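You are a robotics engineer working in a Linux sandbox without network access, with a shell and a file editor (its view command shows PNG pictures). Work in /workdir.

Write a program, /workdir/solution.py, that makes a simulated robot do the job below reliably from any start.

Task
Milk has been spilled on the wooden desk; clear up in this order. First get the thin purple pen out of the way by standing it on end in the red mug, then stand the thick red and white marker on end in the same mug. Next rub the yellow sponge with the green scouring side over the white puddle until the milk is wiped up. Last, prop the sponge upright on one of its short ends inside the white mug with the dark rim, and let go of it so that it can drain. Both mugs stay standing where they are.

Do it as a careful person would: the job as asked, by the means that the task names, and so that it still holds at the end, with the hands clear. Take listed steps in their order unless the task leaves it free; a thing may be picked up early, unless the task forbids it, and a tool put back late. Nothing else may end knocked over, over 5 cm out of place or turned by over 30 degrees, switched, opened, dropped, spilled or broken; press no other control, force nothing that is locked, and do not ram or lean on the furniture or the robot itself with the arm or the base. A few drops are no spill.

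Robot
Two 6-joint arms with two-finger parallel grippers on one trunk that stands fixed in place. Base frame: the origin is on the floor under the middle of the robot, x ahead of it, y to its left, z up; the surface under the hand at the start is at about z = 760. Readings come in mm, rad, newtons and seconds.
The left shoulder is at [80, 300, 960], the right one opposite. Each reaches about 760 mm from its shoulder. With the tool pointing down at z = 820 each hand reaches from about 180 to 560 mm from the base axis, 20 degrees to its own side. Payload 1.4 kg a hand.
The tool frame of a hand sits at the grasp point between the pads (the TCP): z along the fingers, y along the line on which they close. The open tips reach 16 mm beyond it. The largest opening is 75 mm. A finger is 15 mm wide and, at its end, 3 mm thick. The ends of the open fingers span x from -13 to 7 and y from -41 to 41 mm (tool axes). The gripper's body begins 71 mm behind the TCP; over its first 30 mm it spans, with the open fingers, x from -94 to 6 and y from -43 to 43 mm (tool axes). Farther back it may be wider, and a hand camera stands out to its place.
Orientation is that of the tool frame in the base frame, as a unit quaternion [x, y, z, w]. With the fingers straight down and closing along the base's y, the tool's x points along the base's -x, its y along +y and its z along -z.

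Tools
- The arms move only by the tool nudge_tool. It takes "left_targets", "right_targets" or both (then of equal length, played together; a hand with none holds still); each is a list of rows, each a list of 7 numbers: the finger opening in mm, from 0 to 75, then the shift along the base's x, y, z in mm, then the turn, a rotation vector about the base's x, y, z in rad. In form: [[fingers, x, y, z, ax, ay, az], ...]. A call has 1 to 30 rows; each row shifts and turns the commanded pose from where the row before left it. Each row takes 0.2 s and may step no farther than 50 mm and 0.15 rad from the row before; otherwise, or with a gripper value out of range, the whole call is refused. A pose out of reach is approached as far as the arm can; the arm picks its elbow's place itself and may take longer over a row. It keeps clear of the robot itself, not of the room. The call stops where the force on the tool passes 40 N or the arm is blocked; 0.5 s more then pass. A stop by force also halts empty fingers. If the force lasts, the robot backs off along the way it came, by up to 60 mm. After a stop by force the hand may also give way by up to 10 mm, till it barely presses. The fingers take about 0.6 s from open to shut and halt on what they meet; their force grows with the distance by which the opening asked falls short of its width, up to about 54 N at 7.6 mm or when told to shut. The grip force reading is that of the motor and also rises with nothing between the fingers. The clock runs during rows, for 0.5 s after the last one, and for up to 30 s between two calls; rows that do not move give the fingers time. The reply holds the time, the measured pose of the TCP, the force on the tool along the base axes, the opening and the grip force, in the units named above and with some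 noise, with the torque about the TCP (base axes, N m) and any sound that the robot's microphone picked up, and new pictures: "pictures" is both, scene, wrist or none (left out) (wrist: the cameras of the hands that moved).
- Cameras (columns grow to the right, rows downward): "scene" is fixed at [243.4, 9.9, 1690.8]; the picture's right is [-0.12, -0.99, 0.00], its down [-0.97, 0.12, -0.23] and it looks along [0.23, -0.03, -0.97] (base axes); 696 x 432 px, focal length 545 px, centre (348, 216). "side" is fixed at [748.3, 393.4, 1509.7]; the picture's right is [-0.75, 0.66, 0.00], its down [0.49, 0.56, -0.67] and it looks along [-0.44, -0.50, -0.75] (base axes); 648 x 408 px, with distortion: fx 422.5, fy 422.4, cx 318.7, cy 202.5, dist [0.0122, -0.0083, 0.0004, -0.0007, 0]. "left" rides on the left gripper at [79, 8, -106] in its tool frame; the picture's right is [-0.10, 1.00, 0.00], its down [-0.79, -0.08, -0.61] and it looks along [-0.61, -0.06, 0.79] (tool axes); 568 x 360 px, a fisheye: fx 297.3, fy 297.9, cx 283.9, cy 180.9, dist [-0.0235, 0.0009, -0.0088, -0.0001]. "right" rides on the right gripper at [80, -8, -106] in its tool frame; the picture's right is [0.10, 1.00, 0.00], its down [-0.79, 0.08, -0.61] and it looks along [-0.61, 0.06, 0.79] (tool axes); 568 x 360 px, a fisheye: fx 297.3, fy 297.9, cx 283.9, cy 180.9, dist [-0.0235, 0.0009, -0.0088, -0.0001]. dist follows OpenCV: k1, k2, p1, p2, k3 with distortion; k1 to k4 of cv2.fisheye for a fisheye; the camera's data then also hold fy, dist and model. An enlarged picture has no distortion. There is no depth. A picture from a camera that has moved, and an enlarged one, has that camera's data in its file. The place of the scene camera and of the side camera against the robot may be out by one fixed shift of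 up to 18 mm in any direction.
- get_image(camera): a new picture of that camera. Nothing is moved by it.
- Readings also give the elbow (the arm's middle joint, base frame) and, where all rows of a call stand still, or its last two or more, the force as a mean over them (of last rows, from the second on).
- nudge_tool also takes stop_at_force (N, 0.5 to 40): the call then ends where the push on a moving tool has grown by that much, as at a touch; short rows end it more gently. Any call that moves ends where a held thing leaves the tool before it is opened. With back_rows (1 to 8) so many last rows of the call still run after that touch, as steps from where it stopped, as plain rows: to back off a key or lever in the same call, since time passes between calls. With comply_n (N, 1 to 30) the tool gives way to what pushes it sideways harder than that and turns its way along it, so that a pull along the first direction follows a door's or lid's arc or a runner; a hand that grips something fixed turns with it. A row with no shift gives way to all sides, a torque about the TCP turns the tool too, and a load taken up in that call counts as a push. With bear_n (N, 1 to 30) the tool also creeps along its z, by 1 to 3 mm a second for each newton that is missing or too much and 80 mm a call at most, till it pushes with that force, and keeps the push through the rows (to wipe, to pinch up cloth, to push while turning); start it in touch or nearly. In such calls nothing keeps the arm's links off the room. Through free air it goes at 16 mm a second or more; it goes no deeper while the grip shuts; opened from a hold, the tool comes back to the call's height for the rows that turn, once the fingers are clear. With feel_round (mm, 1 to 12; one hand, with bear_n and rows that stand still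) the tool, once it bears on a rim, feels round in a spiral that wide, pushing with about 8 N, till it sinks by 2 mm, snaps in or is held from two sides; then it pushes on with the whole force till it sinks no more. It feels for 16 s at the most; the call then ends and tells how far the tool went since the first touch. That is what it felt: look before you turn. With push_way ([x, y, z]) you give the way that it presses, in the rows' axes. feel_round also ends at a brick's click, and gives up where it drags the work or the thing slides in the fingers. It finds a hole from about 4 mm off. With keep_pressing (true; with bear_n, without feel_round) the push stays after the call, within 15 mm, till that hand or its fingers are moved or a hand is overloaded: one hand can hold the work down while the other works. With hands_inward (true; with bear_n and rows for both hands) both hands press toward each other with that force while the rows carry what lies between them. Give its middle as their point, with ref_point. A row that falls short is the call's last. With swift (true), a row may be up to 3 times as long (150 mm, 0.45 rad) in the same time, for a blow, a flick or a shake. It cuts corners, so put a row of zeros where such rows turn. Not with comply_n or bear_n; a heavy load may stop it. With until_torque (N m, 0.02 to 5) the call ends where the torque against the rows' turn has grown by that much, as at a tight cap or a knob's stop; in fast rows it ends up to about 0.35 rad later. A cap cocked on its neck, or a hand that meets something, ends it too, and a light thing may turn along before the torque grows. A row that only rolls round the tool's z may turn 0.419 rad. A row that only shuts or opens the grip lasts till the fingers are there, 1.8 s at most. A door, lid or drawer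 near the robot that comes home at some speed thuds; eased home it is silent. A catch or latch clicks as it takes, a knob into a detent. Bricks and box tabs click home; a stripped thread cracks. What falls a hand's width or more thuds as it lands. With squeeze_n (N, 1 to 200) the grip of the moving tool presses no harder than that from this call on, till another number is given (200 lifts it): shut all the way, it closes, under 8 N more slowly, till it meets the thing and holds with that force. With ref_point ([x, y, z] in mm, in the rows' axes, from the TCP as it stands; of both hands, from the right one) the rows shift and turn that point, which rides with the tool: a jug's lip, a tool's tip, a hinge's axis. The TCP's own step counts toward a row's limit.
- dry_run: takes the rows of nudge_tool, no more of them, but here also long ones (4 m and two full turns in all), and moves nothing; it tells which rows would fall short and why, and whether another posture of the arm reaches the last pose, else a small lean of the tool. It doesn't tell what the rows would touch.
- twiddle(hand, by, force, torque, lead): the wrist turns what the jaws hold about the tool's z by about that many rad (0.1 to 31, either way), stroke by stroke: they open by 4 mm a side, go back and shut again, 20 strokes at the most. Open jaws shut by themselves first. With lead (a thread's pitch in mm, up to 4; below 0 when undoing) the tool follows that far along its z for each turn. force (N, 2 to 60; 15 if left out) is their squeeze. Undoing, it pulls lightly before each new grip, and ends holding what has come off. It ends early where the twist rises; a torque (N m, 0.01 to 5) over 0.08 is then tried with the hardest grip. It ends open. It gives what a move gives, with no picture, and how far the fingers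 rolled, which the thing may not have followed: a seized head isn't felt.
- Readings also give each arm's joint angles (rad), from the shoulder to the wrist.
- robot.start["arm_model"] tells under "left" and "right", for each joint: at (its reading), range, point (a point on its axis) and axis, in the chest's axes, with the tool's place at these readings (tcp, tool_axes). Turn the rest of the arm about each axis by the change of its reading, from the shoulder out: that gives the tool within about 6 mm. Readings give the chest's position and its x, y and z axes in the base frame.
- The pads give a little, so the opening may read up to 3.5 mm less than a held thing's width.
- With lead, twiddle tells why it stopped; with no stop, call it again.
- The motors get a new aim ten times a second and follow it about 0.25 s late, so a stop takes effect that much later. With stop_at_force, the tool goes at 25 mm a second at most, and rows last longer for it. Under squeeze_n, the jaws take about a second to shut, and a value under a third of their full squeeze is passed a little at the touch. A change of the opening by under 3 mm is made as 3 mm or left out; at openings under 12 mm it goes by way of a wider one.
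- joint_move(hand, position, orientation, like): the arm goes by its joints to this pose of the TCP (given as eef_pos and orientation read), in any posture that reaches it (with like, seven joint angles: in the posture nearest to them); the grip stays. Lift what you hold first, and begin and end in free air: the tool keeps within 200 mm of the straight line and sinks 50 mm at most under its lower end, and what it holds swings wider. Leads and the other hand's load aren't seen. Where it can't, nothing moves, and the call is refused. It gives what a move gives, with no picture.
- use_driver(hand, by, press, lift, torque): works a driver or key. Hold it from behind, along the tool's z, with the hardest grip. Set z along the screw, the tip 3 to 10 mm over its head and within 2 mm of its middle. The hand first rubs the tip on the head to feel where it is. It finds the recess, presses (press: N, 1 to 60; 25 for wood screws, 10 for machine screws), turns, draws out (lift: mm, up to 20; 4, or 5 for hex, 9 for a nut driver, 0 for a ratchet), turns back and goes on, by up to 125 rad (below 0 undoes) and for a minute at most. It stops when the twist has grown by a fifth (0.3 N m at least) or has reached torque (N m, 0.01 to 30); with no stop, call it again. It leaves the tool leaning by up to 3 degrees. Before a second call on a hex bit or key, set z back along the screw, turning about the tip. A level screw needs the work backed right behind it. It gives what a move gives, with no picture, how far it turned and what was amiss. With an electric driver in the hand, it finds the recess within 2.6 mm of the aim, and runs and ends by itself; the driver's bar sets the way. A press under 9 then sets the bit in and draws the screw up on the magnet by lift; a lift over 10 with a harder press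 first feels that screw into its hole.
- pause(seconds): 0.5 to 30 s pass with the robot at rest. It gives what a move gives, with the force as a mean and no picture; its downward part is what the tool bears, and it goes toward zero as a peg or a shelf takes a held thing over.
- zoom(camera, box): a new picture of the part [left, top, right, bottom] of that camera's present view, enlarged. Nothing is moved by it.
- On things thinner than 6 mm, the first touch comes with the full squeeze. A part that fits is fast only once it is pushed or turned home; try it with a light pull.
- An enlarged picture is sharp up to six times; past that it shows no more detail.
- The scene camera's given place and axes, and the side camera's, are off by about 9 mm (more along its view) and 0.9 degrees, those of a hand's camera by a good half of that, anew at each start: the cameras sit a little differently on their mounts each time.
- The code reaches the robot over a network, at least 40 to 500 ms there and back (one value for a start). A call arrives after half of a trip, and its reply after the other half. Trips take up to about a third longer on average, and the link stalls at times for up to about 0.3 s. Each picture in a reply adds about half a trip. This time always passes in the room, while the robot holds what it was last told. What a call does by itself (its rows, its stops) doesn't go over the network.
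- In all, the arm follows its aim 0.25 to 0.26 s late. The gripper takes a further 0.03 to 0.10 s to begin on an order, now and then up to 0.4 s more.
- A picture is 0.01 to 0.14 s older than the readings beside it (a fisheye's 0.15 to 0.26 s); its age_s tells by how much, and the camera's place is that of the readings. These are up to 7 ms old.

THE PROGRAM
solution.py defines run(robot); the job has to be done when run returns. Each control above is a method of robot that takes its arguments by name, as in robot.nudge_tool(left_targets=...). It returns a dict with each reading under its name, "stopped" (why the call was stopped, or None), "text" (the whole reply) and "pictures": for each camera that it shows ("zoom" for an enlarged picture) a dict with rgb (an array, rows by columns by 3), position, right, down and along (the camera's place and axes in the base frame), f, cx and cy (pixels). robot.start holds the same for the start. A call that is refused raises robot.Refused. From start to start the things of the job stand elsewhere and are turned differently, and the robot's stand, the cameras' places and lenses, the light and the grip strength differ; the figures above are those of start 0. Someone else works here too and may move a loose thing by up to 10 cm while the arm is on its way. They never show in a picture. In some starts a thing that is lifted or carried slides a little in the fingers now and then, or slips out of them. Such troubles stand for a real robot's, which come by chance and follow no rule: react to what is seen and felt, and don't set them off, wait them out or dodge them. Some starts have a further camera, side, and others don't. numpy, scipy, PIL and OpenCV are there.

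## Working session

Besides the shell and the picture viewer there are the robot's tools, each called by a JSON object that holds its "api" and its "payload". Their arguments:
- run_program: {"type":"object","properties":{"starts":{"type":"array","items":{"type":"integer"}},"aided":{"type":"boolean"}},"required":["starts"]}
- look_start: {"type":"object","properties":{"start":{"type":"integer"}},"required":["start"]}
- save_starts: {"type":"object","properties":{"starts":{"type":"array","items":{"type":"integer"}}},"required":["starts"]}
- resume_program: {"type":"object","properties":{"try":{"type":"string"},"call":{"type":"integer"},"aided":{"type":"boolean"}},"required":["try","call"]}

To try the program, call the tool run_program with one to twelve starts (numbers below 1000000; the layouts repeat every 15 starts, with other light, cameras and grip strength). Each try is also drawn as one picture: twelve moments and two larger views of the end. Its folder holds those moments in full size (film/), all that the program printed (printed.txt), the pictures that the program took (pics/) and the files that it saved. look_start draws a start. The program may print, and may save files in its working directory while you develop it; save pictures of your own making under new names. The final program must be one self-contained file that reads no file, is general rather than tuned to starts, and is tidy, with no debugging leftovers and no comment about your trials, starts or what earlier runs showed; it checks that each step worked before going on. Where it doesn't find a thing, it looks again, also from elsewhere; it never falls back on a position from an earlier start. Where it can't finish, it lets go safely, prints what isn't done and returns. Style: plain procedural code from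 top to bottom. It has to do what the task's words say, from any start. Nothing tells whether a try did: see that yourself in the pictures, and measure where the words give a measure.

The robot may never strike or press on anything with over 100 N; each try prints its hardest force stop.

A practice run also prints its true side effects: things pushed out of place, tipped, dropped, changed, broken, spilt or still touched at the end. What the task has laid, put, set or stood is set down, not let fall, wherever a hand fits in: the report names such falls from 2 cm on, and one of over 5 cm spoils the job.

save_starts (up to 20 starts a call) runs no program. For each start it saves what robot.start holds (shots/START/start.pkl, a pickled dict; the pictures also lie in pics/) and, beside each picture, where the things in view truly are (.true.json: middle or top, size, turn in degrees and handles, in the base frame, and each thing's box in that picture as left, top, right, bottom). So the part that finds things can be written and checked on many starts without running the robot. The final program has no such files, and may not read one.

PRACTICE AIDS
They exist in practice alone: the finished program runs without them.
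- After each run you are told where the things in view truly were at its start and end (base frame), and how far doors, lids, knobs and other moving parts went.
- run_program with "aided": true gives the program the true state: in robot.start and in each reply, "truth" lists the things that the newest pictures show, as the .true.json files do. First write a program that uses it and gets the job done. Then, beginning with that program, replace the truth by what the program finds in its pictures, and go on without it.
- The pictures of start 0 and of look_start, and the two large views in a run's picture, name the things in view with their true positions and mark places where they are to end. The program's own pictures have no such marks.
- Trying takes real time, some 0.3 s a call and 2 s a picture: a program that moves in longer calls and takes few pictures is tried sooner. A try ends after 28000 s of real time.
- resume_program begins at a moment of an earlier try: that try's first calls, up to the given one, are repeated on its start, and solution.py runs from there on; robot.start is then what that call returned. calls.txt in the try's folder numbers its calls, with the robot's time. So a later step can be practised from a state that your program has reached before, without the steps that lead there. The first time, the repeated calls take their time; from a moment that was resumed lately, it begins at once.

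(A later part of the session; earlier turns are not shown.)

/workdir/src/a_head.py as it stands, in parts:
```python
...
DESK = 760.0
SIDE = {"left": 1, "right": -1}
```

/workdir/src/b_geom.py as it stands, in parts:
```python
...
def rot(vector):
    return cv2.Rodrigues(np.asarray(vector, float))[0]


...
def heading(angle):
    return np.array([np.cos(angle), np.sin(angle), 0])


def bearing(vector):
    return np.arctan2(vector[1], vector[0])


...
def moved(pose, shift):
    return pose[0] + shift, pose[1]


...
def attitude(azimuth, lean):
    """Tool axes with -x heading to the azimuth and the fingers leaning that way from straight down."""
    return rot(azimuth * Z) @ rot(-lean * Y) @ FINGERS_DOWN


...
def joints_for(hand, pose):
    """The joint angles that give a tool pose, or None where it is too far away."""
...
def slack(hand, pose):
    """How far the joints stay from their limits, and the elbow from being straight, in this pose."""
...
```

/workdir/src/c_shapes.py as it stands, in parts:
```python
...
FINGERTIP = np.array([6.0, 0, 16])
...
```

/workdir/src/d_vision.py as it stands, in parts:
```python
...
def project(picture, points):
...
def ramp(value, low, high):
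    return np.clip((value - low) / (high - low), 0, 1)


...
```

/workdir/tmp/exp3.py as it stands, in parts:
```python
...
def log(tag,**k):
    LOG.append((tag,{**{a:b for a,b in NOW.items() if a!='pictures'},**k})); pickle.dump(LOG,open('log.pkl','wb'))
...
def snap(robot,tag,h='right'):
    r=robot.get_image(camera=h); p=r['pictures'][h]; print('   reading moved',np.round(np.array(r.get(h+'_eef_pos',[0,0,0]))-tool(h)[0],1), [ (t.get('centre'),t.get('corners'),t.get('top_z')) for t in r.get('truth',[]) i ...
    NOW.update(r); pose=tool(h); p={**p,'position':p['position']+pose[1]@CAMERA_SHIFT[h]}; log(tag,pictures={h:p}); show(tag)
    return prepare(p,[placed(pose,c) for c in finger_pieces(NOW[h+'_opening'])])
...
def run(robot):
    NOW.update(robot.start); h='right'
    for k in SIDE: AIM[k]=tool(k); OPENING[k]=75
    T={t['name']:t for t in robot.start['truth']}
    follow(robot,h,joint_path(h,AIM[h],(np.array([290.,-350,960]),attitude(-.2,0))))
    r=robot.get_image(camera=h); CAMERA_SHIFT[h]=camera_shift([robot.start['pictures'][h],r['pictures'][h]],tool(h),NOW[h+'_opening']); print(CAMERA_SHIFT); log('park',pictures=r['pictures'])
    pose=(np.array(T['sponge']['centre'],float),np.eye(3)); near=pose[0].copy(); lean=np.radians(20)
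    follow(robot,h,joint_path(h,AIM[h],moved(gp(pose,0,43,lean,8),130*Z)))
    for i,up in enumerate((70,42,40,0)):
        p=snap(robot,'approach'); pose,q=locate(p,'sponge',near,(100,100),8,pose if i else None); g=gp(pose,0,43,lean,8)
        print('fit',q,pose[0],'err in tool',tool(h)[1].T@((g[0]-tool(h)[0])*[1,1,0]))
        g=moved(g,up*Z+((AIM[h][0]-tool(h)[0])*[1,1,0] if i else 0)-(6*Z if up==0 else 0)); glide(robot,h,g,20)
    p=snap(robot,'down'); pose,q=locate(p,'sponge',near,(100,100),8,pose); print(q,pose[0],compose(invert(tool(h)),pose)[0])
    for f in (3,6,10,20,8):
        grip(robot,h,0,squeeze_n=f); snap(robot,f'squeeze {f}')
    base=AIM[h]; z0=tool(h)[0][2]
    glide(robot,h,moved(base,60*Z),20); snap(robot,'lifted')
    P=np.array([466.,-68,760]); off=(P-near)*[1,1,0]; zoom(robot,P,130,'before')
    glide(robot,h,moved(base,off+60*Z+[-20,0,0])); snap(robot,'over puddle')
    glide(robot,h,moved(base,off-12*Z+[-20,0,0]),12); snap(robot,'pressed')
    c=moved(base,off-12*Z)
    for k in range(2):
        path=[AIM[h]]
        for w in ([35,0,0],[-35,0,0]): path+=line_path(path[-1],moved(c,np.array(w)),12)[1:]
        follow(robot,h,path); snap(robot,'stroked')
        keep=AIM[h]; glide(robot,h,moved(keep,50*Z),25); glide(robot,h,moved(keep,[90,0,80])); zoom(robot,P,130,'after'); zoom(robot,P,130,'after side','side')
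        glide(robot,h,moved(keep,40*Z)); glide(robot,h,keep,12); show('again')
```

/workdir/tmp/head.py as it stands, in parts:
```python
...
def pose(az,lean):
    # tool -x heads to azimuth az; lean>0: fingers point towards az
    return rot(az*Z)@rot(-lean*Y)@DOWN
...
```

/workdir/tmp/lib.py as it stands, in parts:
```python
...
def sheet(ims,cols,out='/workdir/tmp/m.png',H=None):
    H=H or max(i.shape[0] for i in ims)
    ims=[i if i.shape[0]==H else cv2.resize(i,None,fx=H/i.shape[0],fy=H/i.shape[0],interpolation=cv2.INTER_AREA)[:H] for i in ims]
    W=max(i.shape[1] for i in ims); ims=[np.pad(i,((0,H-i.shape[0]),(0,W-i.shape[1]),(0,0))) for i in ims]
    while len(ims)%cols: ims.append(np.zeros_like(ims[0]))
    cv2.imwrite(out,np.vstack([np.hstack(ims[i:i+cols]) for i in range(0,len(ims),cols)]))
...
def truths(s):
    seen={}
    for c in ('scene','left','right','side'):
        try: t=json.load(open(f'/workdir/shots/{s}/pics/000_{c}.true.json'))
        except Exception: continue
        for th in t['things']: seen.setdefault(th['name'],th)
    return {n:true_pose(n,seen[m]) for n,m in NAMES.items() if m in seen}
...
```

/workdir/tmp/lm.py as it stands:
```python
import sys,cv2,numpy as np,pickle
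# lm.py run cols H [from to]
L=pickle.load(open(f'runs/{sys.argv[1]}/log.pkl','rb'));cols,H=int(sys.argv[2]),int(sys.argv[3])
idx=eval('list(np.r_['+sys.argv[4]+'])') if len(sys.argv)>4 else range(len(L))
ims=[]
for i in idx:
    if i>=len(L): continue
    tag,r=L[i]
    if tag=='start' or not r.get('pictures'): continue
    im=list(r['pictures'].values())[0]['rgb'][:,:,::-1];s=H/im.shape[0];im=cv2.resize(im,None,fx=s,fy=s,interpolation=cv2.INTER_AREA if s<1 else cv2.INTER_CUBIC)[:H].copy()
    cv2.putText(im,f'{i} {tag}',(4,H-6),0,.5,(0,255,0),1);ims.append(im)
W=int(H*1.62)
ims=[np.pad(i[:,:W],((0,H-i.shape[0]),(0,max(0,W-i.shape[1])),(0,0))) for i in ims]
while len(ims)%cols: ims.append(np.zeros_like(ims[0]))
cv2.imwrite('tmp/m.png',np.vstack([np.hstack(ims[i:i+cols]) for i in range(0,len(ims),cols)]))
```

{"api": "run_program", "payload": {"starts": [0], "aided": true}}

```text
start 0: the program ran to its end; ended at 43 s after 45 calls; force stops 0; side effects: enamel mug was pushed out of place; sponge was laid on the spill, not wiped over it; picture: runs/006_start0/film.png
truly, at the start (base frame, mm): pen middle [545.0, 30.0, 765.0], turned 0.0 degrees; mug middle [579.0, 118.0, 807.0], turned 12.0 degrees; marker pen middle [448.0, 143.0, 769.0], turned -116.0 degrees; sponge middle [603.0, -89.0, 776.0]; enamel mug middle [529.0, -210.0, 800.0], turned 41.0 degrees; dust cloth middle [537.0, -396.0, 761.0], its own corners [[433.0, -496.0, 761.0], [631.0, -500.0, 762.0], [635.0, -302.0, 762.0], [441.0, -297.0, 762.0]], 100% lying open; step six button middle [613.0, 316.0, 800.0], slid to -0.0 (shut 0.0, open 3.0); step seven button middle [613.0, 280.0, 800.0], slid to -0.0 (shut 0.0, open 3.0); step five button middle [613.0, 352.0, 800.0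], slid to -0.0 (shut 0.0, open 3.0); step eight button middle [613.0, 244.0, 800.0], slid to -0.0 (shut 0.0, open 3.0); step four button middle [613.0, 388.0, 800.0], slid to -0.0 (shut 0.0, open 3.0); step three button middle [613.0, 424.0, 800.0], slid to -0.0 (shut 0.0, open 3.0); step two button middle [613.0, 460.0, 800.0], slid to -0.0 (shut 0.0, open 3.0); tap tempo button middle [669.0, 370.0, 808.0], slid to -0.0 (shut 0.0, open 3.0); pattern clear button middle [669.0, 420.0, 808.0], slid to -0.0 (shut 0.0, open 3.0); drum machine middle [675.0, 370.0, 790.0], turned -90.0 degrees
truly, at the end (base frame, mm): pen middle [545.0, 30.0, 765.0], turned 0.0 degrees; mug middle [579.0, 118.0, 807.0], turned 12.0 degrees; marker pen middle [448.0, 143.0, 769.0], turned -116.0 degrees; sponge middle [603.0, -89.0, 776.0]; enamel mug middle [528.0, -232.0, 800.0], turned 79.0 degrees; step six button middle [613.0, 316.0, 800.0], slid to -0.0 (shut 0.0, open 3.0); step seven button middle [613.0, 280.0, 800.0], slid to -0.0 (shut 0.0, open 3.0); step five button middle [613.0, 352.0, 800.0], slid to -0.0 (shut 0.0, open 3.0); step eight button middle [613.0, 244.0, 800.0], slid to -0.0 (shut 0.0, open 3.0); step four button middle [613.0, 388.0, 800.0], slid to -0.0 (shut 0.0, open 3.0); step three button middle [613.0, 424.0, 800.0], slid to -0.0 (shut 0.0, open 3.0); step two button middle [613.0, 460.0, 800.0], slid to -0.0 (shut 0.0, open 3.0); tap tempo button middle [669.0, 370.0, 808.0], slid to -0.0 (shut 0.0, open 3.0); step one button middle [613.0, 496.0, 800.0], slid to -0.0 (shut 0.0, open 3.0); pattern clear button middle [669.0, 420.0, 808.0], slid to -0.0 (shut 0.0, open 3.0); cassette stop button middle [715.0, -61.0, 824.0], slid to -0.0 (shut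 0.0, open 3.0)
truly, parts that move: step six button slides from 0 (shut) to 3 (open) mm: -0 at the start, -0 to -0 on the way, -0 at the end; step seven button slides from 0 (shut) to 3 (open) mm: -0 at the start, -0 to -0 on the way, -0 at the end; step five button slides from 0 (shut) to 3 (open) mm: -0 at the start, -0 to -0 on the way, -0 at the end; step eight button slides from 0 (shut) to 3 (open) mm: -0 at the start, -0 to -0 on the way, -0 at the end; step four button slides from 0 (shut) to 3 (open) mm: -0 at the start, -0 to -0 on the way, -0 at the end; step three button slides from 0 (shut) to 3 (open) mm: -0 at the start, -0 to -0 on the way, -0 at the end; step two button slides from 0 (shut) to 3 (open) mm: -0 at the start, -0 to -0 on the way, -0 at the end; tap tempo button slides from 0 (shut) to 3 (open) mm: -0 at the start, -0 to -0 on the way, -0 at the end
, -89.0, 776.0], [[649.0, -60.0, 777.0], [559.0, -58.0, 763.0], [558.0, -118.0, 777.0], [647.0, -120.0, 789.0]], 792.0)]
squeeze 6 16.9 None [ 577.8 -102.5  826.1] lag [-92.2 -74.9  41.6] F [0.1, -0.4, 1.6] o 0.0 0.1
   reading moved [-577.8  102.5 -826.1] [([603.0, -89.0, 776.0], [[649.0, -60.0, 777.0], [559.0, -58.0, 763.0], [558.0, -118.0, 777.0], [647.0, -120.0, 789.0]], 792.0)]
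squeeze 10 17.9 None [ 577.8 -102.5  826.1] lag [-92.2 -74.9  41.6] F [-1.5, -0.8, 2.3] o 0.0 0.0
   reading moved [-577.8  102.4 -826.1] [([603.0, -89.0, 776.0], [[649.0, -60.0, 777.0], [559.0, -58.0, 763.0], [558.0, -118.0, 777.0], [647.0, -120.0, 789.0]], 792.0)]
squeeze 20 18.9 None [ 577.8 -102.4  826.1] lag [-92.2 -74.8  41.6] F [-0.8, 0.4, 0.7] o 0.0 0.0
   reading moved [-577.8  102.4 -826.1] [([603.0, -89.0, 776.0], [[649.0, -60.0, 777.0], [559.0, -58.0, 763.0], [558.0, -118.0, 777.0], [647.0, -120.0, 789.0]], 792.0)]
squeeze 8 19.9 None [ 577.8 -102.4  826.1] lag [-92.2 -74.8  41.6] F [-0.8, -0.2, 1.5] o 0.0 0.1
   reading moved [-573.   104.5 -826.3] [([603.0, -89.0, 776.0], [[649.0, -60.0, 777.0], [559.0, -58.0, 763.0], [558.0, -118.0, 777.0], [647.0, -120.0, 789.0]], 792.0)]
lifted 21.1 None [ 573.  -104.5  826.3] lag [-97.  -76.9 -18.2] F [0.1, -0.5, -1.1] o 0.0 0.1
   reading moved [-420.2   83.  -830. ] [([603.0, -89.0, 776.0], [[649.0, -60.0, 777.0], [559.0, -58.0, 763.0], [558.0, -118.0, 777.0], [647.0, -120.0, 789.0]], 792.0)]
over puddle 23.1 None [420.2 -83.  830. ] lag [-92.8 -76.4 -14.5] F [7.1, 4.4, -1.1] o 0.0 0.1
   reading moved [-421.9   81.  -775.1] [([603.0, -89.0, 776.0], [[649.0, -60.0, 777.0], [559.0, -58.0, 763.0], [558.0, -118.0, 777.0], [647.0, -120.0, 789.0]], 792.0)]
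pressed 25.2 None [421.9 -81.  775.1] lag [-91.1 -74.4   2.6] F [-2.0, -1.1, 7.3] o 0.0 0.5
   reading moved [-420.6   80.2 -775.3] [([603.0, -89.0, 776.0], [[649.0, -60.0, 777.0], [559.0, -58.0, 763.0], [558.0, -118.0, 777.0], [647.0, -120.0, 789.0]], 792.0)]
stroked 28.3 None [420.6 -80.2 775.3] lag [-77.4 -73.6   2.8] F [5.4, 0.9, 3.2] o 0.0 0.0
again 33.9 None [404.8 -79.9 775.4] lag [-93.2 -73.3   2.9] F [-2.0, 0.1, 7.3] o 0.0 0.0
   reading moved [-406.6   79.1 -775.4] [([603.0, -89.0, 776.0], [[649.0, -60.0, 777.0], [559.0, -58.0, 763.0], [558.0, -118.0, 777.0], [647.0, -120.0, 789.0]], 792.0)]
stroked 37.1 None [406.6 -79.1 775.4] lag [-91.4 -72.5   2.9] F [3.5, 1.4, 5.9] o 0.0 0.1
again 42.8 None [406.  -79.9 775.2] lag [-92.  -73.3   2.7] F [-1.2, 0.0, 5.6] o 0.0 0.4
```

```bash
cd /workdir; grep -v "reading moved" runs/006_start0/printed.txt | head -30; head -20 runs/006_start0/calls.txt | cut -c1-400; python3 tmp/lm.py 006_start0 4 240 0:12
```

```text
{'right': array([-2.89504093, -3.8893313 , 10.82695151])}
approach 4.4 None [ 548.6 -130.1  912. ] lag [-50.6 -41.1  -3.6] F [3.9, 0.5, -0.7] o 75.1 0.1
fit 0.9640718562874252 [574.6031615  -98.86049784 743.95537783] err in tool [-20.52345016  31.83926725   5.58185597]
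approach 6.3 None [ 533.3 -130.1  858.4] lag [-37.5 -31.2  34.9] F [-8.1, -1.7, 6.4] o 74.8 0.0
fit 0.8547525556885092 [605.69715802 -87.15744015 766.80723688] err in tool [-62.78180786  44.25844893  25.33858807]
approach 8.1 None [ 574.7 -108.2  827.3] lag [-64.6 -52.2   8.9] F [-1.2, -1.1, 1.3] o 75.1 0.0
fit 0.9747899159663865 [586.01013959 -95.6898765  755.97714503] err in tool [-6.89206964 12.62562478  2.0812109 ]
approach 9.2 None [ 578.1 -103.8  827.3] lag [-68.7 -60.3  21.7] F [-4.4, -2.0, 1.9] o 75.1 0.1
fit 0.9684684684684685 [605.10399156 -87.85224226 780.88385679] err in tool [-21.70541752  16.37196463   7.09275625]
down 10.4 None [ 577.6 -103.9  824.5] lag [-92.4 -76.3  40. ] F [-3.8, -1.5, 3.3] o 75.1 0.0
0.975103734439834 [598.93259688 -90.62051458 773.765968  ] [-4.90428593 13.25107467 54.82447834]
squeeze 3 15.9 None [ 577.8 -102.5  826.1] lag [-92.2 -74.9  41.6] F [-0.6, -0.9, 1.4] o 0.0 0.1
squeeze 6 16.9 None [ 577.8 -102.5  826.1] lag [-92.2 -74.9  41.6] F [0.1, -0.4, 1.6] o 0.0 0.1
squeeze 10 17.9 None [ 577.8 -102.5  826.1] lag [-92.2 -74.9  41.6] F [-1.5, -0.8, 2.3] o 0.0 0.0
squeeze 20 18.9 None [ 577.8 -102.4  826.1] lag [-92.2 -74.8  41.6] F [-0.8, 0.4, 0.7] o 0.0 0.0
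squeeze 8 19.9 None [ 577.8 -102.4  826.1] lag [-92.2 -74.8  41.6] F [-0.8, -0.2, 1.5] o 0.0 0.1
lifted 21.1 None [ 573.  -104.5  826.3] lag [-97.  -76.9 -18.2] F [0.1, -0.5, -1.1] o 0.0 0.1
over puddle 23.1 None [420.2 -83.  830. ] lag [-92.8 -76.4 -14.5] F [7.1, 4.4, -1.1] o 0.0 0.1
pressed 25.2 None [421.9 -81.  775.1] lag [-91.1 -74.4   2.6] F [-2.0, -1.1, 7.3] o 0.0 0.5
stroked 28.3 None [420.6 -80.2 775.3] lag [-77.4 -73.6   2.8] F [5.4, 0.9, 3.2] o 0.0 0.0
again 33.9 None [404.8 -79.9 775.4] lag [-93.2 -73.3   2.9] F [-2.0, 0.1, 7.3] o 0.0 0.0
stroked 37.1 None [406.6 -79.1 775.4] lag [-91.4 -72.5   2.9] F [3.5, 1.4, 5.9] o 0.0 0.1
again 42.8 None [406.  -79.9 775.2] lag [-92.  -73.3   2.7] F [-1.2, 0.0, 5.6] o 0.0 0.4
1 1.6 s nudge_tool
2 1.7 s get_image
3 4.4 s nudge_tool
4 4.5 s get_image
5 6.3 s nudge_tool
6 6.5 s get_image
7 8.1 s nudge_tool
8 8.1 s get_image
9 9.2 s nudge_tool
10 9.3 s get_image
11 10.4 s nudge_tool
12 10.5 s get_image
13 15.9 s nudge_tool
14 16.0 s get_image
15 16.9 s nudge_tool
16 17.0 s get_image
17 17.9 s nudge_tool
18 18.0 s get_image
19 18.9 s nudge_tool
20 19.0 s get_image
```

View /workdir/tmp/m.png

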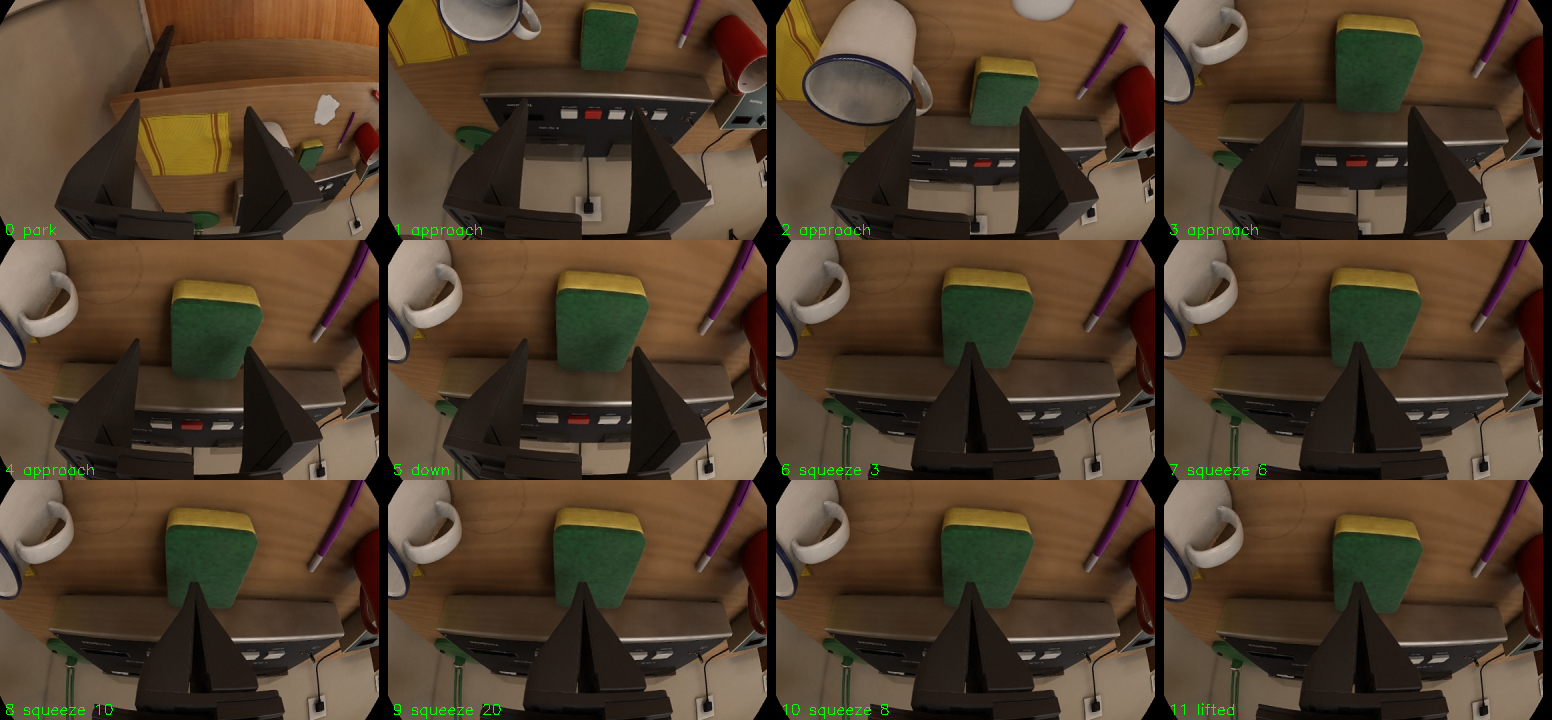

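```bash
cd /workdir; cat > tmp/q.py <<'E'
from lib import *
def gp(pose,az,inset,lean,h,roll=0,L=94):
    d=heading(az); R=attitude(az,lean); R=rot(roll*d)@R
    return np.r_[pose[0][:2],DESK+h]-d*(L/2-inset)-R@FINGERTIP,R
print(joints_for('right',moved(gp(truths(0)['sponge'],0,43,np.radians(20),8),130*Z)))
for s in range(20):
    T=truths(s); p=T['sponge']; yaw=(bearing(p[1][:,0])+np.pi/2)%np.pi-np.pi/2
    print(s,'sponge',p[0][:2],round(np.degrees(yaw)),' white',T['white mug'][0][:2],round(np.degrees(bearing(T['white mug'][1][:,0]))),' red',T['red mug'][0][:2],round(np.degrees(bearing(T['red mug'][1][:,0]))),'pen',T['pen'][0][:2],round(np.degrees(bearing(T['pen'][1][:,0]))),'marker',T['marker'][0][:2],round(np.degrees(bearing(T['marker'][1][:,0]))))
    for h in SIDE:
      for az in (yaw,yaw+np.pi):
        out=''
        for up in (0,50,100):
          for lean in (0,10,20,30,40,50):
            m=slack(h,moved(gp(p,az,43,np.radians(lean),8),up*Z)); out+='#' if m>.1 else '+' if m>0 else '-' if m>-.1 else '.'
          out+=' '
        if set(out)!=set('. '): print('     ',h,round(np.degrees(az)),out)
E
python3 tmp/q.py
```

```text
None
0 sponge [603. -89.] -1  white [ 516.9 -220.4] 41  red [560.4 114.1] 12 pen [545.  30.] 0 marker [448. 143.] -116
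      left -1 .....+ .....- ...... 
      right -1 ...### ...### ...### 
1 sponge [ 556. -150.] 86  white [ 519.4 -323. ] 69  red [529.  20.] 0 pen [508. -63.] 1 marker [421. 157.] -86
      right 86 .##### .+#### ..+### 
      right 266 ##.... #+.... +..... 
2 sponge [ 554. -196.] 69  white [ 512.5 -326.9] 14  red [560.8  -3.5] 172 pen [514. -83.] -170 marker [442. 145.] 4
      right 69 -##### .##### .-#### 
      right 249 --.... --.... -..... 
3 sponge [540. -60.] 0  white [ 506.1 -215.8] 121  red [529. 120.] 0 pen [476.  31.] 16 marker [408. 232.] 35
      left 0 ...+## ....## ....## 
      right 0 ..#### ..#### ..#### 
4 sponge [ 595. -174.] 4  white [ 515.6 -308. ] 26  red [579.  20.] 0 pen [487. -46.] 122 marker [460. 179.] -29
      right 4 ..#### ..#### ..+### 
5 sponge [531. -55.] 1  white [ 478.7 -201.2] 157  red [504.1 144.2] -59 pen [453.  19.] -11 marker [402. 225.] 81
      left 1 ...### ...+## ....## 
      right 1 ..#### ..#### ..#### 
6 sponge [ 548. -128.] -7  white [ 532.4 -263. ] -154  red [529.  70.] 0 pen [501. -16.] 15 marker [430. 227.] 129
      left -7 .....# .....# .....# 
      right -7 .##### .+#### ..#### 
7 sponge [ 540. -110.] 0  white [ 456.3 -253.5] -65  red [530.5  74.5] -150 pen [495. -20.] 0 marker [367. 180.] 100
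      left 0 ....-# .....# .....# 
      right 0 .##### .+#### ..#### 
8 sponge [ 581. -144.] -67  white [ 499.7 -316.7] 17  red [579.  20.] 0 pen [525. -49.] 5 marker [440. 179.] -56
      left -67 .....- ...... ...... 
9 sponge [540. -60.] 0  white [ 557.8 -177.5] -171  red [529. 120.] 0 pen [515.  43.] 3 marker [438. 250.] 134
      left 0 ...+## ....## ....## 
      right 0 ..#### ..#### ..#### 
10 sponge [528. -65.] 79  white [ 447.7 -216. ] 54  red [558.9  89.4] 102 pen [487.  11.] 175 marker [395. 197.] -93
      left 259 .....+ .....- ...... 
      right 79 .+#### ..#### ..#### 
      right 259 -..... -..... -..... 
11 sponge [ 556. -102.] -1  white [ 547.  -276.6] 159  red [517.5  91.8] -98 pen [485. -25.] 12 marker [416. 103.] 95
      left -1 .....# .....# .....# 
      right -1 ..#### ..#### ..#### 
12 sponge [552. -85.] 0  white [ 454.9 -212.4] -28  red [529. 120.] 0 pen [472.  20.] 12 marker [419. 285.] 148
      left 0 ....## ....+# .....# 
      right 0 ..#### ..#### ..#### 
13 sponge [590. -60.] 0  white [ 581.5 -219.2] -155  red [578.5  73.5] 157 pen [540.  -2.] -2 marker [489. 246.] 92
      left 0 ....-# .....# .....# 
      right 0 ...### ...### ...### 
14 sponge [540. -76.] -77  white [ 510.6 -257.8] -15  red [529.  70.] 0 pen [479.   7.] -6 marker [395. 136.] 153
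      left -77 ....## ....## ....+# 
      right -77 #-.... -..... ...... 
      right 103 .-#### ...+## ...... 
15 sponge [603. -89.] -1  white [ 516.9 -220.4] 41  red [560.4 114.1] 12 pen [545.  30.] 0 marker [448. 143.] -116
      left -1 .....+ .....- ...... 
      right -1 ...### ...### ...### 
16 sponge [ 556. -150.] 86  white [ 519.4 -323. ] 69  red [529.  20.] 0 pen [508. -63.] 1 marker [421. 157.] -86
      right 86 .##### .+#### ..+### 
      right 266 ##.... #+.... +..... 
17 sponge [ 554. -196.] 69  white [ 512.5 -326.9] 14  red [560.8  -3.5] 172 pen [514. -83.] -170 marker [442. 145.] 4
      right 69 -##### .##### .-#### 
      right 249 --.... --.... -..... 
18 sponge [540. -60.] 0  white [ 506.1 -215.8] 121  red [529. 120.] 0 pen [476.  31.] 16 marker [408. 232.] 35
      left 0 ...+## ....## ....## 
      right 0 ..#### ..#### ..#### 
19 sponge [ 595. -174.] 4  white [ 515.6 -308. ] 26  red [579.  20.] 0 pen [487. -46.] 122 marker [460. 179.] -29
      right 4 ..#### ..#### ..+### 
```

```bash
cd /workdir; sed -i 's/lean=np.radians(20)/lean=np.radians(32)/; s/130\*Z)))/120*Z)))/' tmp/exp3.py; sed -i "s/print('   reading moved',np.round(np.array(r.get(h+'_eef_pos',\[0,0,0\]))-tool(h)\[0\],1), /print('     ',/" tmp/exp3.py; sed -i 's/for f in (3,6,10,20,8)/for f in (8,15,25,12)/' tmp/exp3.py; cat src/[a-e]_*.py tmp/exp3.py > solution.py; python3 -c "import solution"
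```

```text
(no output)
```

{"api": "run_program", "payload": {"starts": [0], "aided": true}}

```text
start 0: the program ran to its end; ended at 38 s after 43 calls; force stops 0; side effects: sponge is still touched; picture: runs/007_start0/film.png
truly, at the start (base frame, mm): pen middle [545.0, 30.0, 765.0], turned 0.0 degrees; mug middle [579.0, 118.0, 807.0], turned 12.0 degrees; marker pen middle [448.0, 143.0, 769.0], turned -116.0 degrees; sponge middle [603.0, -89.0, 776.0]; enamel mug middle [529.0, -210.0, 800.0], turned 41.0 degrees; dust cloth middle [537.0, -396.0, 761.0], its own corners [[433.0, -496.0, 761.0], [631.0, -500.0, 762.0], [635.0, -302.0, 762.0], [441.0, -297.0, 762.0]], 100% lying open; step six button middle [613.0, 316.0, 800.0], slid to -0.0 (shut 0.0, open 3.0); step seven button middle [613.0, 280.0, 800.0], slid to -0.0 (shut 0.0, open 3.0); step five button middle [613.0, 352.0, 800.0], slid to -0.0 (shut 0.0, open 3.0); step eight button middle [613.0, 244.0, 800.0], slid to -0.0 (shut 0.0, open 3.0); step four button middle [613.0, 388.0, 800.0], slid to -0.0 (shut 0.0, open 3.0); step three button middle [613.0, 424.0, 800.0], slid to -0.0 (shut 0.0, open 3.0); step two button middle [613.0, 460.0, 800.0], slid to -0.0 (shut 0.0, open 3.0); tap tempo button middle [669.0, 370.0, 808.0], slid to -0.0 (shut 0.0, open 3.0); pattern clear button middle [669.0, 420.0, 808.0], slid to -0.0 (shut 0.0, open 3.0); drum machine middle [675.0, 370.0, 790.0], turned -90.0 degrees
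truly, at the end (base frame, mm): pen middle [545.0, 30.0, 765.0], turned 0.0 degrees; mug middle [579.0, 118.0, 807.0], turned 12.0 degrees; marker pen middle [448.0, 143.0, 769.0], turned -116.0 degrees; sponge middle [438.0, -70.0, 777.0]; enamel mug middle [529.0, -210.0, 800.0], turned 41.0 degrees; step six button middle [613.0, 316.0, 800.0], slid to -0.0 (shut 0.0, open 3.0); step seven button middle [613.0, 280.0, 800.0], slid to -0.0 (shut 0.0, open 3.0); step five button middle [613.0, 352.0, 800.0], slid to -0.0 (shut 0.0, open 3.0); step eight button middle [613.0, 244.0, 800.0], slid to -0.0 (shut 0.0, open 3.0); step four button middle [613.0, 388.0, 800.0], slid to -0.0 (shut 0.0, open 3.0); step three button middle [613.0, 424.0, 800.0], slid to -0.0 (shut 0.0, open 3.0); step two button middle [613.0, 460.0, 800.0], slid to -0.0 (shut 0.0, open 3.0); cassette stop button middle [715.0, -61.0, 824.0], slid to -0.0 (shut 0.0, open 3.0); cassette record button middle [715.0, -99.0, 824.0], slid to -0.0 (shut 0.0, open 3.0); cassette play button middle [715.0, -23.0, 824.0], slid to -0.0 (shut 0.0, open 3.0); tap tempo button middle [669.0, 370.0, 808.0], slid to -0.0 (shut 0.0, open 3.0)
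truly, parts that move: step six button slides from 0 (shut) to 3 (open) mm: -0 at the start, -0 to -0 on the way, -0 at the end; step seven button slides from 0 (shut) to 3 (open) mm: -0 at the start, -0 to -0 on the way, -0 at the end; step five button slides from 0 (shut) to 3 (open) mm: -0 at the start, -0 to -0 on the way, -0 at the end; step eight button slides from 0 (shut) to 3 (open) mm: -0 at the start, -0 to -0 on the way, -0 at the end; step four button slides from 0 (shut) to 3 (open) mm: -0 at the start, -0 to -0 on the way, -0 at the end; step three button slides from 0 (shut) to 3 (open) mm: -0 at the start, -0 to -0 on the way, -0 at the end; step two button slides from 0 (shut) to 3 (open) mm: -0 at the start, -0 to -0 on the way, -0 at the end; tap tempo button slides from 0 (shut) to 3 (open) mm: -0 at the start, -0 to -0 on the way, -0 at the end
, 776.0], [[649.0, -60.0, 777.0], [559.0, -58.0, 763.0], [558.0, -118.0, 777.0], [647.0, -120.0, 789.0]], 792.0)]
down 10.2 None [597.8 -93.6 779.3] lag [-1.9  2.   4.9] F [-9.6, -3.0, 2.8] o 75.1 0.0
0.8695827942765848 [608.42192192 -91.0151948  771.0224831 ] [-4.65630139  2.54298296 12.64420121]
      [([605.0, -90.0, 777.0], [[650.0, -61.0, 764.0], [562.0, -59.0, 764.0], [560.0, -120.0, 764.0], [649.0, -122.0, 764.0]], 793.0)]
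squeeze 8 12.7 None [601.2 -92.8 781.1] lag [1.5 2.8 6.7] F [-0.2, 0.0, 1.5] o 51.6 4.5
      [([605.0, -90.0, 777.0], [[649.0, -60.0, 764.0], [563.0, -58.0, 764.0], [562.0, -121.0, 764.0], [648.0, -122.0, 764.0]], 793.0)]
squeeze 15 13.7 None [601.7 -92.8 781.6] lag [2.  2.8 7.2] F [2.0, 1.0, 0.3] o 43.5 7.2
      [([606.0, -90.0, 777.0], [[648.0, -59.0, 765.0], [565.0, -58.0, 765.0], [564.0, -121.0, 765.0], [646.0, -123.0, 765.0]], 794.0)]
squeeze 25 14.7 None [601.9 -92.5 781.5] lag [2.2 3.1 7.1] F [-2.5, -1.2, 3.4] o 33.5 10.7
      [([606.0, -90.0, 777.0], [[648.0, -59.0, 765.0], [566.0, -57.0, 766.0], [565.0, -121.0, 766.0], [646.0, -123.0, 765.0]], 794.0)]
squeeze 12 15.7 None [602.5 -92.3 782.1] lag [2.8 3.3 7.7] F [3.8, 2.3, 1.8] o 30.0 12.6
      [([602.0, -92.0, 815.0], [[643.0, -61.0, 803.0], [562.0, -59.0, 804.0], [561.0, -124.0, 805.0], [642.0, -126.0, 803.0]], 834.0)]
lifted 17.3 None [598.  -95.5 823.6] lag [ -1.7   0.1 -10.8] F [8.4, 5.0, -1.8] o 29.7 11.2
      [([445.0, -76.0, 819.0], [[486.0, -44.0, 808.0], [405.0, -43.0, 809.0], [404.0, -108.0, 809.0], [485.0, -109.0, 808.0]], 839.0)]
over puddle 19.1 None [440.3 -77.2 827.5] lag [-2.4 -2.6 -6.9] F [6.3, 4.2, -1.1] o 29.7 11.5
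      [([452.0, -72.0, 777.0], [[493.0, -42.0, 764.0], [411.0, -39.0, 765.0], [410.0, -103.0, 765.0], [492.0, -105.0, 764.0]], 793.0)]
pressed 21.3 None [447.5 -73.  779.2] lag [ 4.8  1.6 16.8] F [-2.7, -1.1, 7.3] o 30.0 12.8
      [([466.0, -66.0, 778.0], [[427.0, -33.0, 764.0], [422.0, -94.0, 789.0], [506.0, -100.0, 767.0], [508.0, -35.0, 770.0]], 797.0)]
stroked 24.3 None [457.5 -66.  779.5] lag [29.8  8.6 17.1] F [5.5, 0.9, 2.1] o 30.0 12.2
again 29.8 None [431.8 -70.3 778.9] lag [ 4.1  4.3 16.5] F [-0.7, -1.5, 6.3] o 30.0 12.8
      [([462.0, -66.0, 778.0], [[424.0, -32.0, 764.0], [419.0, -94.0, 788.0], [503.0, -99.0, 767.0], [505.0, -35.0, 770.0]], 797.0)]
stroked 32.8 None [454.2 -65.8 780.1] lag [26.5  8.8 17.7] F [6.0, 3.0, 1.2] o 30.0 12.2
again 38.4 None [433.  -70.3 779.1] lag [ 5.3  4.3 16.7] F [-2.7, -1.7, 7.2] o 30.0 12.7
```

```bash
cd /workdir; grep -v "^      \[" runs/007_start0/printed.txt | head -12; python3 tmp/lm.py 007_start0 4 270 1:21
```

```text
{'right': array([-2.89504093, -3.8893313 , 10.82695151])}
approach 4.6 None [594.  -91.  909.9] lag [-1.6 -2.   4.7] F [-14.6, -7.1, -3.0] o 75.1 0.1
fit 0.9454545454545454 [600.57862077 -92.69365631 771.40342124] err in tool [ 0.69306965 -1.73633215 -0.43063087]
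approach 6.1 None [592.9 -90.7 850.3] lag [-0.3  2.  -0.4] F [11.1, 4.4, -0.4] o 75.1 0.0
fit 0.9702970297029703 [601.80721007 -92.59706927 767.92523499] err in tool [-1.28348732 -1.95727968  0.78836561]
approach 7.6 None [598.4 -90.6 828.2] lag [3.7 4.1 9. ] F [-6.5, -2.6, 1.3] o 75.1 0.0
fit 0.9736842105263158 [603.89080084 -94.08261772 768.65961904] err in tool [ 1.60941624 -3.52774741 -1.06127379]
approach 8.7 None [591.6 -95.4 815.2] lag [-1.2  2.8 -2.7] F [2.8, 2.1, -0.2] o 75.1 0.1
fit 0.9762845849802372 [605.93220371 -92.75515779 771.12266945] err in tool [-5.93546577  2.57021942  3.63558536]
down 10.2 None [597.8 -93.6 779.3] lag [-1.9  2.   4.9] F [-9.6, -3.0, 2.8] o 75.1 0.0
0.8695827942765848 [608.42192192 -91.0151948  771.0224831 ] [-4.65630139  2.54298296 12.64420121]
squeeze 8 12.7 None [601.2 -92.8 781.1] lag [1.5 2.8 6.7] F [-0.2, 0.0, 1.5] o 51.6 4.5
```

View /workdir/tmp/m.png

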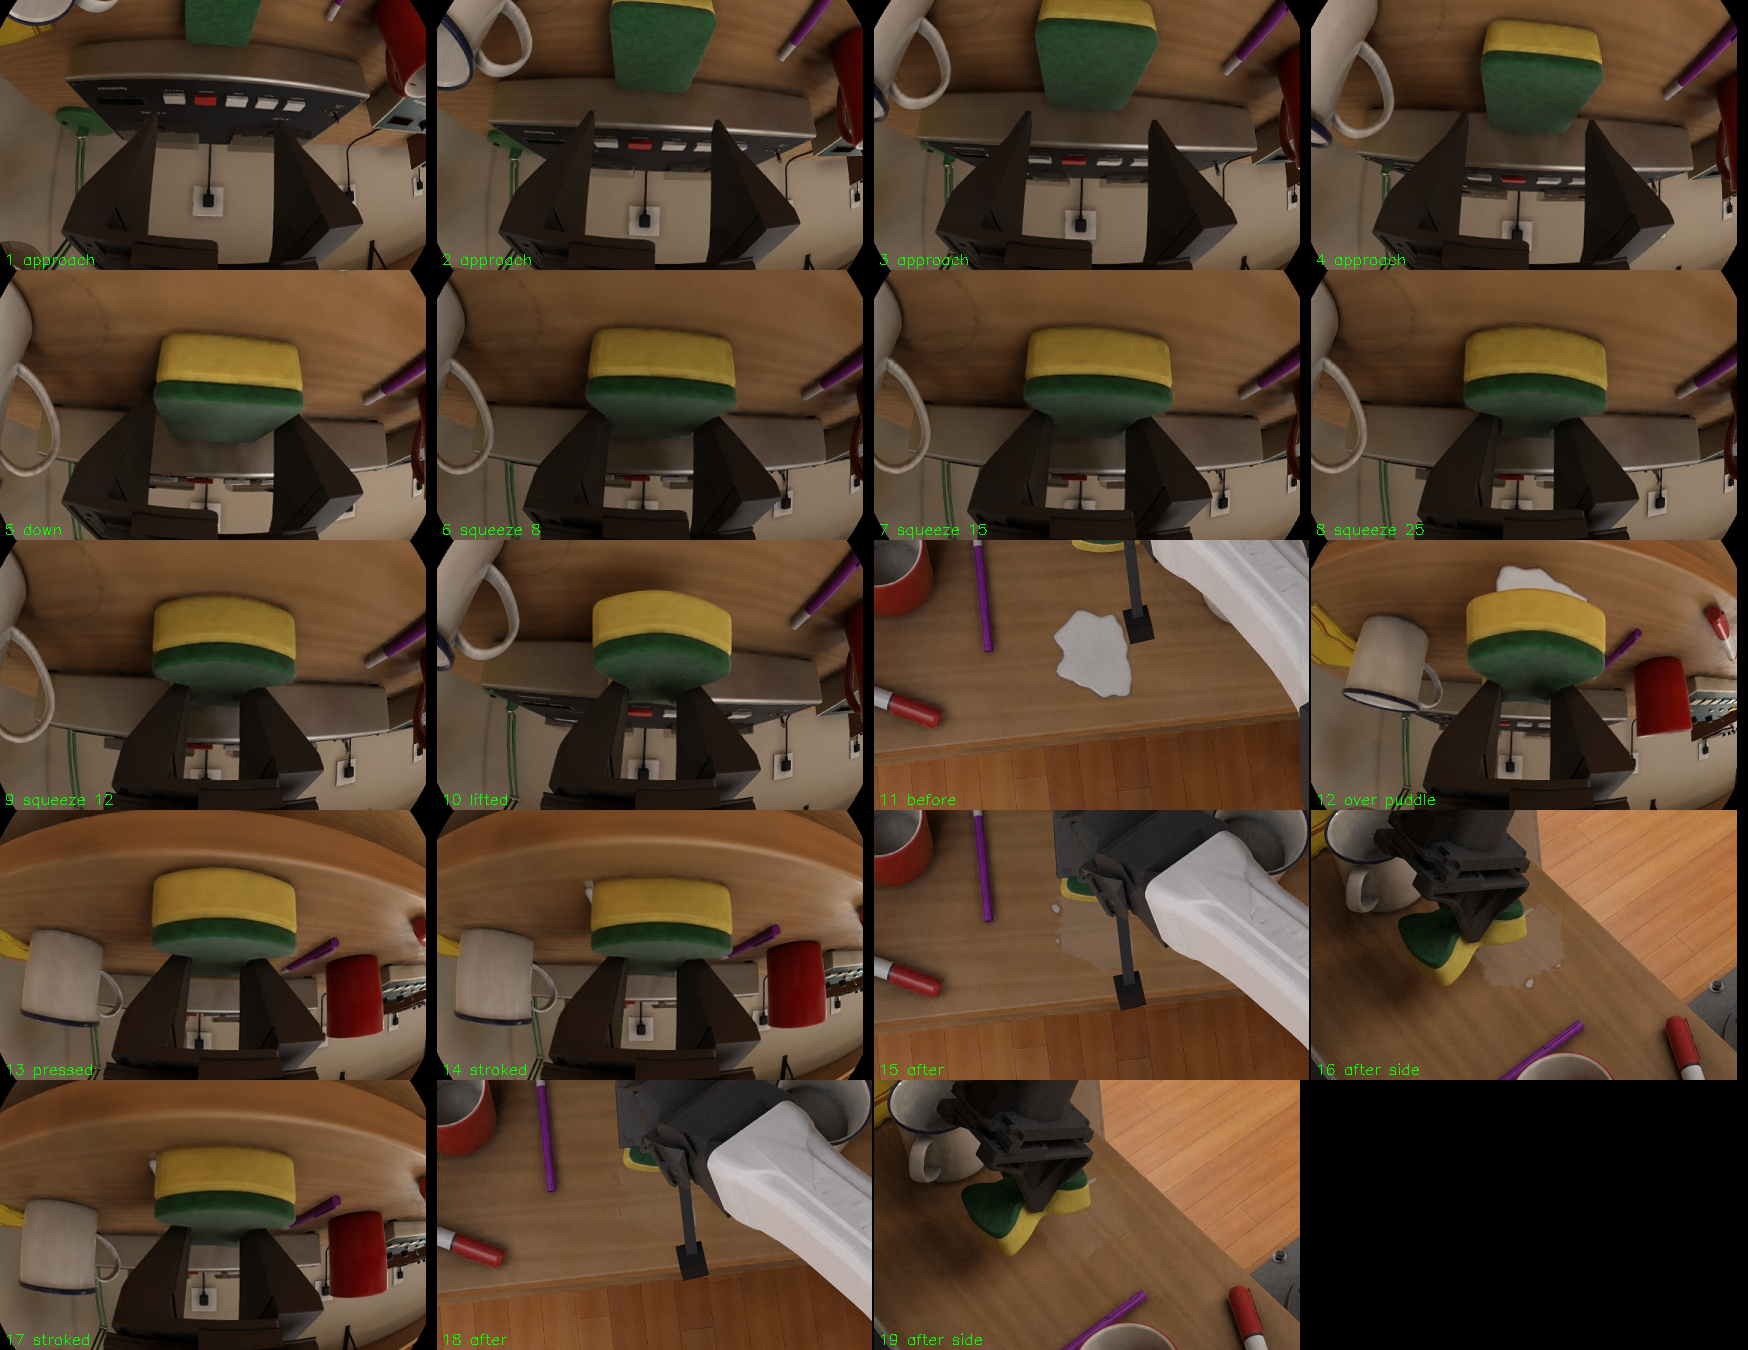

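```bash
cd /workdir; cat > tmp/q.py <<'E'
from lib import *
ims=[]
def rimt(rgb):
    sm=cv2.GaussianBlur(rgb.astype(np.float32),(0,0),.8); r,g,b=cv2.split(sm); top=sm.max(2)+12
    closed=cv2.morphologyEx(r+12,cv2.MORPH_CLOSE,cv2.getStructuringElement(cv2.MORPH_ELLIPSE,(13,13)))
    return ramp(1-(r+12)/closed,.1,.45)*ramp((b-r)/top,-.2,0.0), ramp((b-r)/top,-.05,.25)
def add(rgb,box,k):
    a,b=rimt(rgb); x0,y0,x1,y1=box
    for im in (rgb[:,:,::-1],np.dstack([a*255]*3).astype(np.uint8),np.dstack([b*255]*3).astype(np.uint8)):
        ims.append(cv2.resize(im[y0:y1,x0:x1],(300,300),interpolation=cv2.INTER_CUBIC))
L=pickle.load(open('runs/006_start0/log.pkl','rb')); add(L[2][1]['pictures']['right']['rgb'],(30,0,250,220),2)
L=pickle.load(open('runs/004_start0/log.pkl','rb')); add(L[2][1]['pictures']['zoom']['rgb'],(470,100,600,230),2)
for s in (1,2,4,7,11,13):
    d=pickle.load(open(f'shots/{s}/start.pkl','rb')); p=d['pictures']['right']; u,v=project(p,truths(s)['white mug'][0]).astype(int); add(p['rgb'],(u-90,v-110,u+90,v+70),2)
for s in (3,6):
    d=pickle.load(open(f'shots/{s}/start.pkl','rb')); p=d['pictures']['scene']; u,v=project(p,truths(s)['white mug'][0]).astype(int); add(p['rgb'],(u-50,v-50,u+50,v+50),2)
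sheet(ims,6)
E
python3 tmp/q.py
```

```text
(no output)
```

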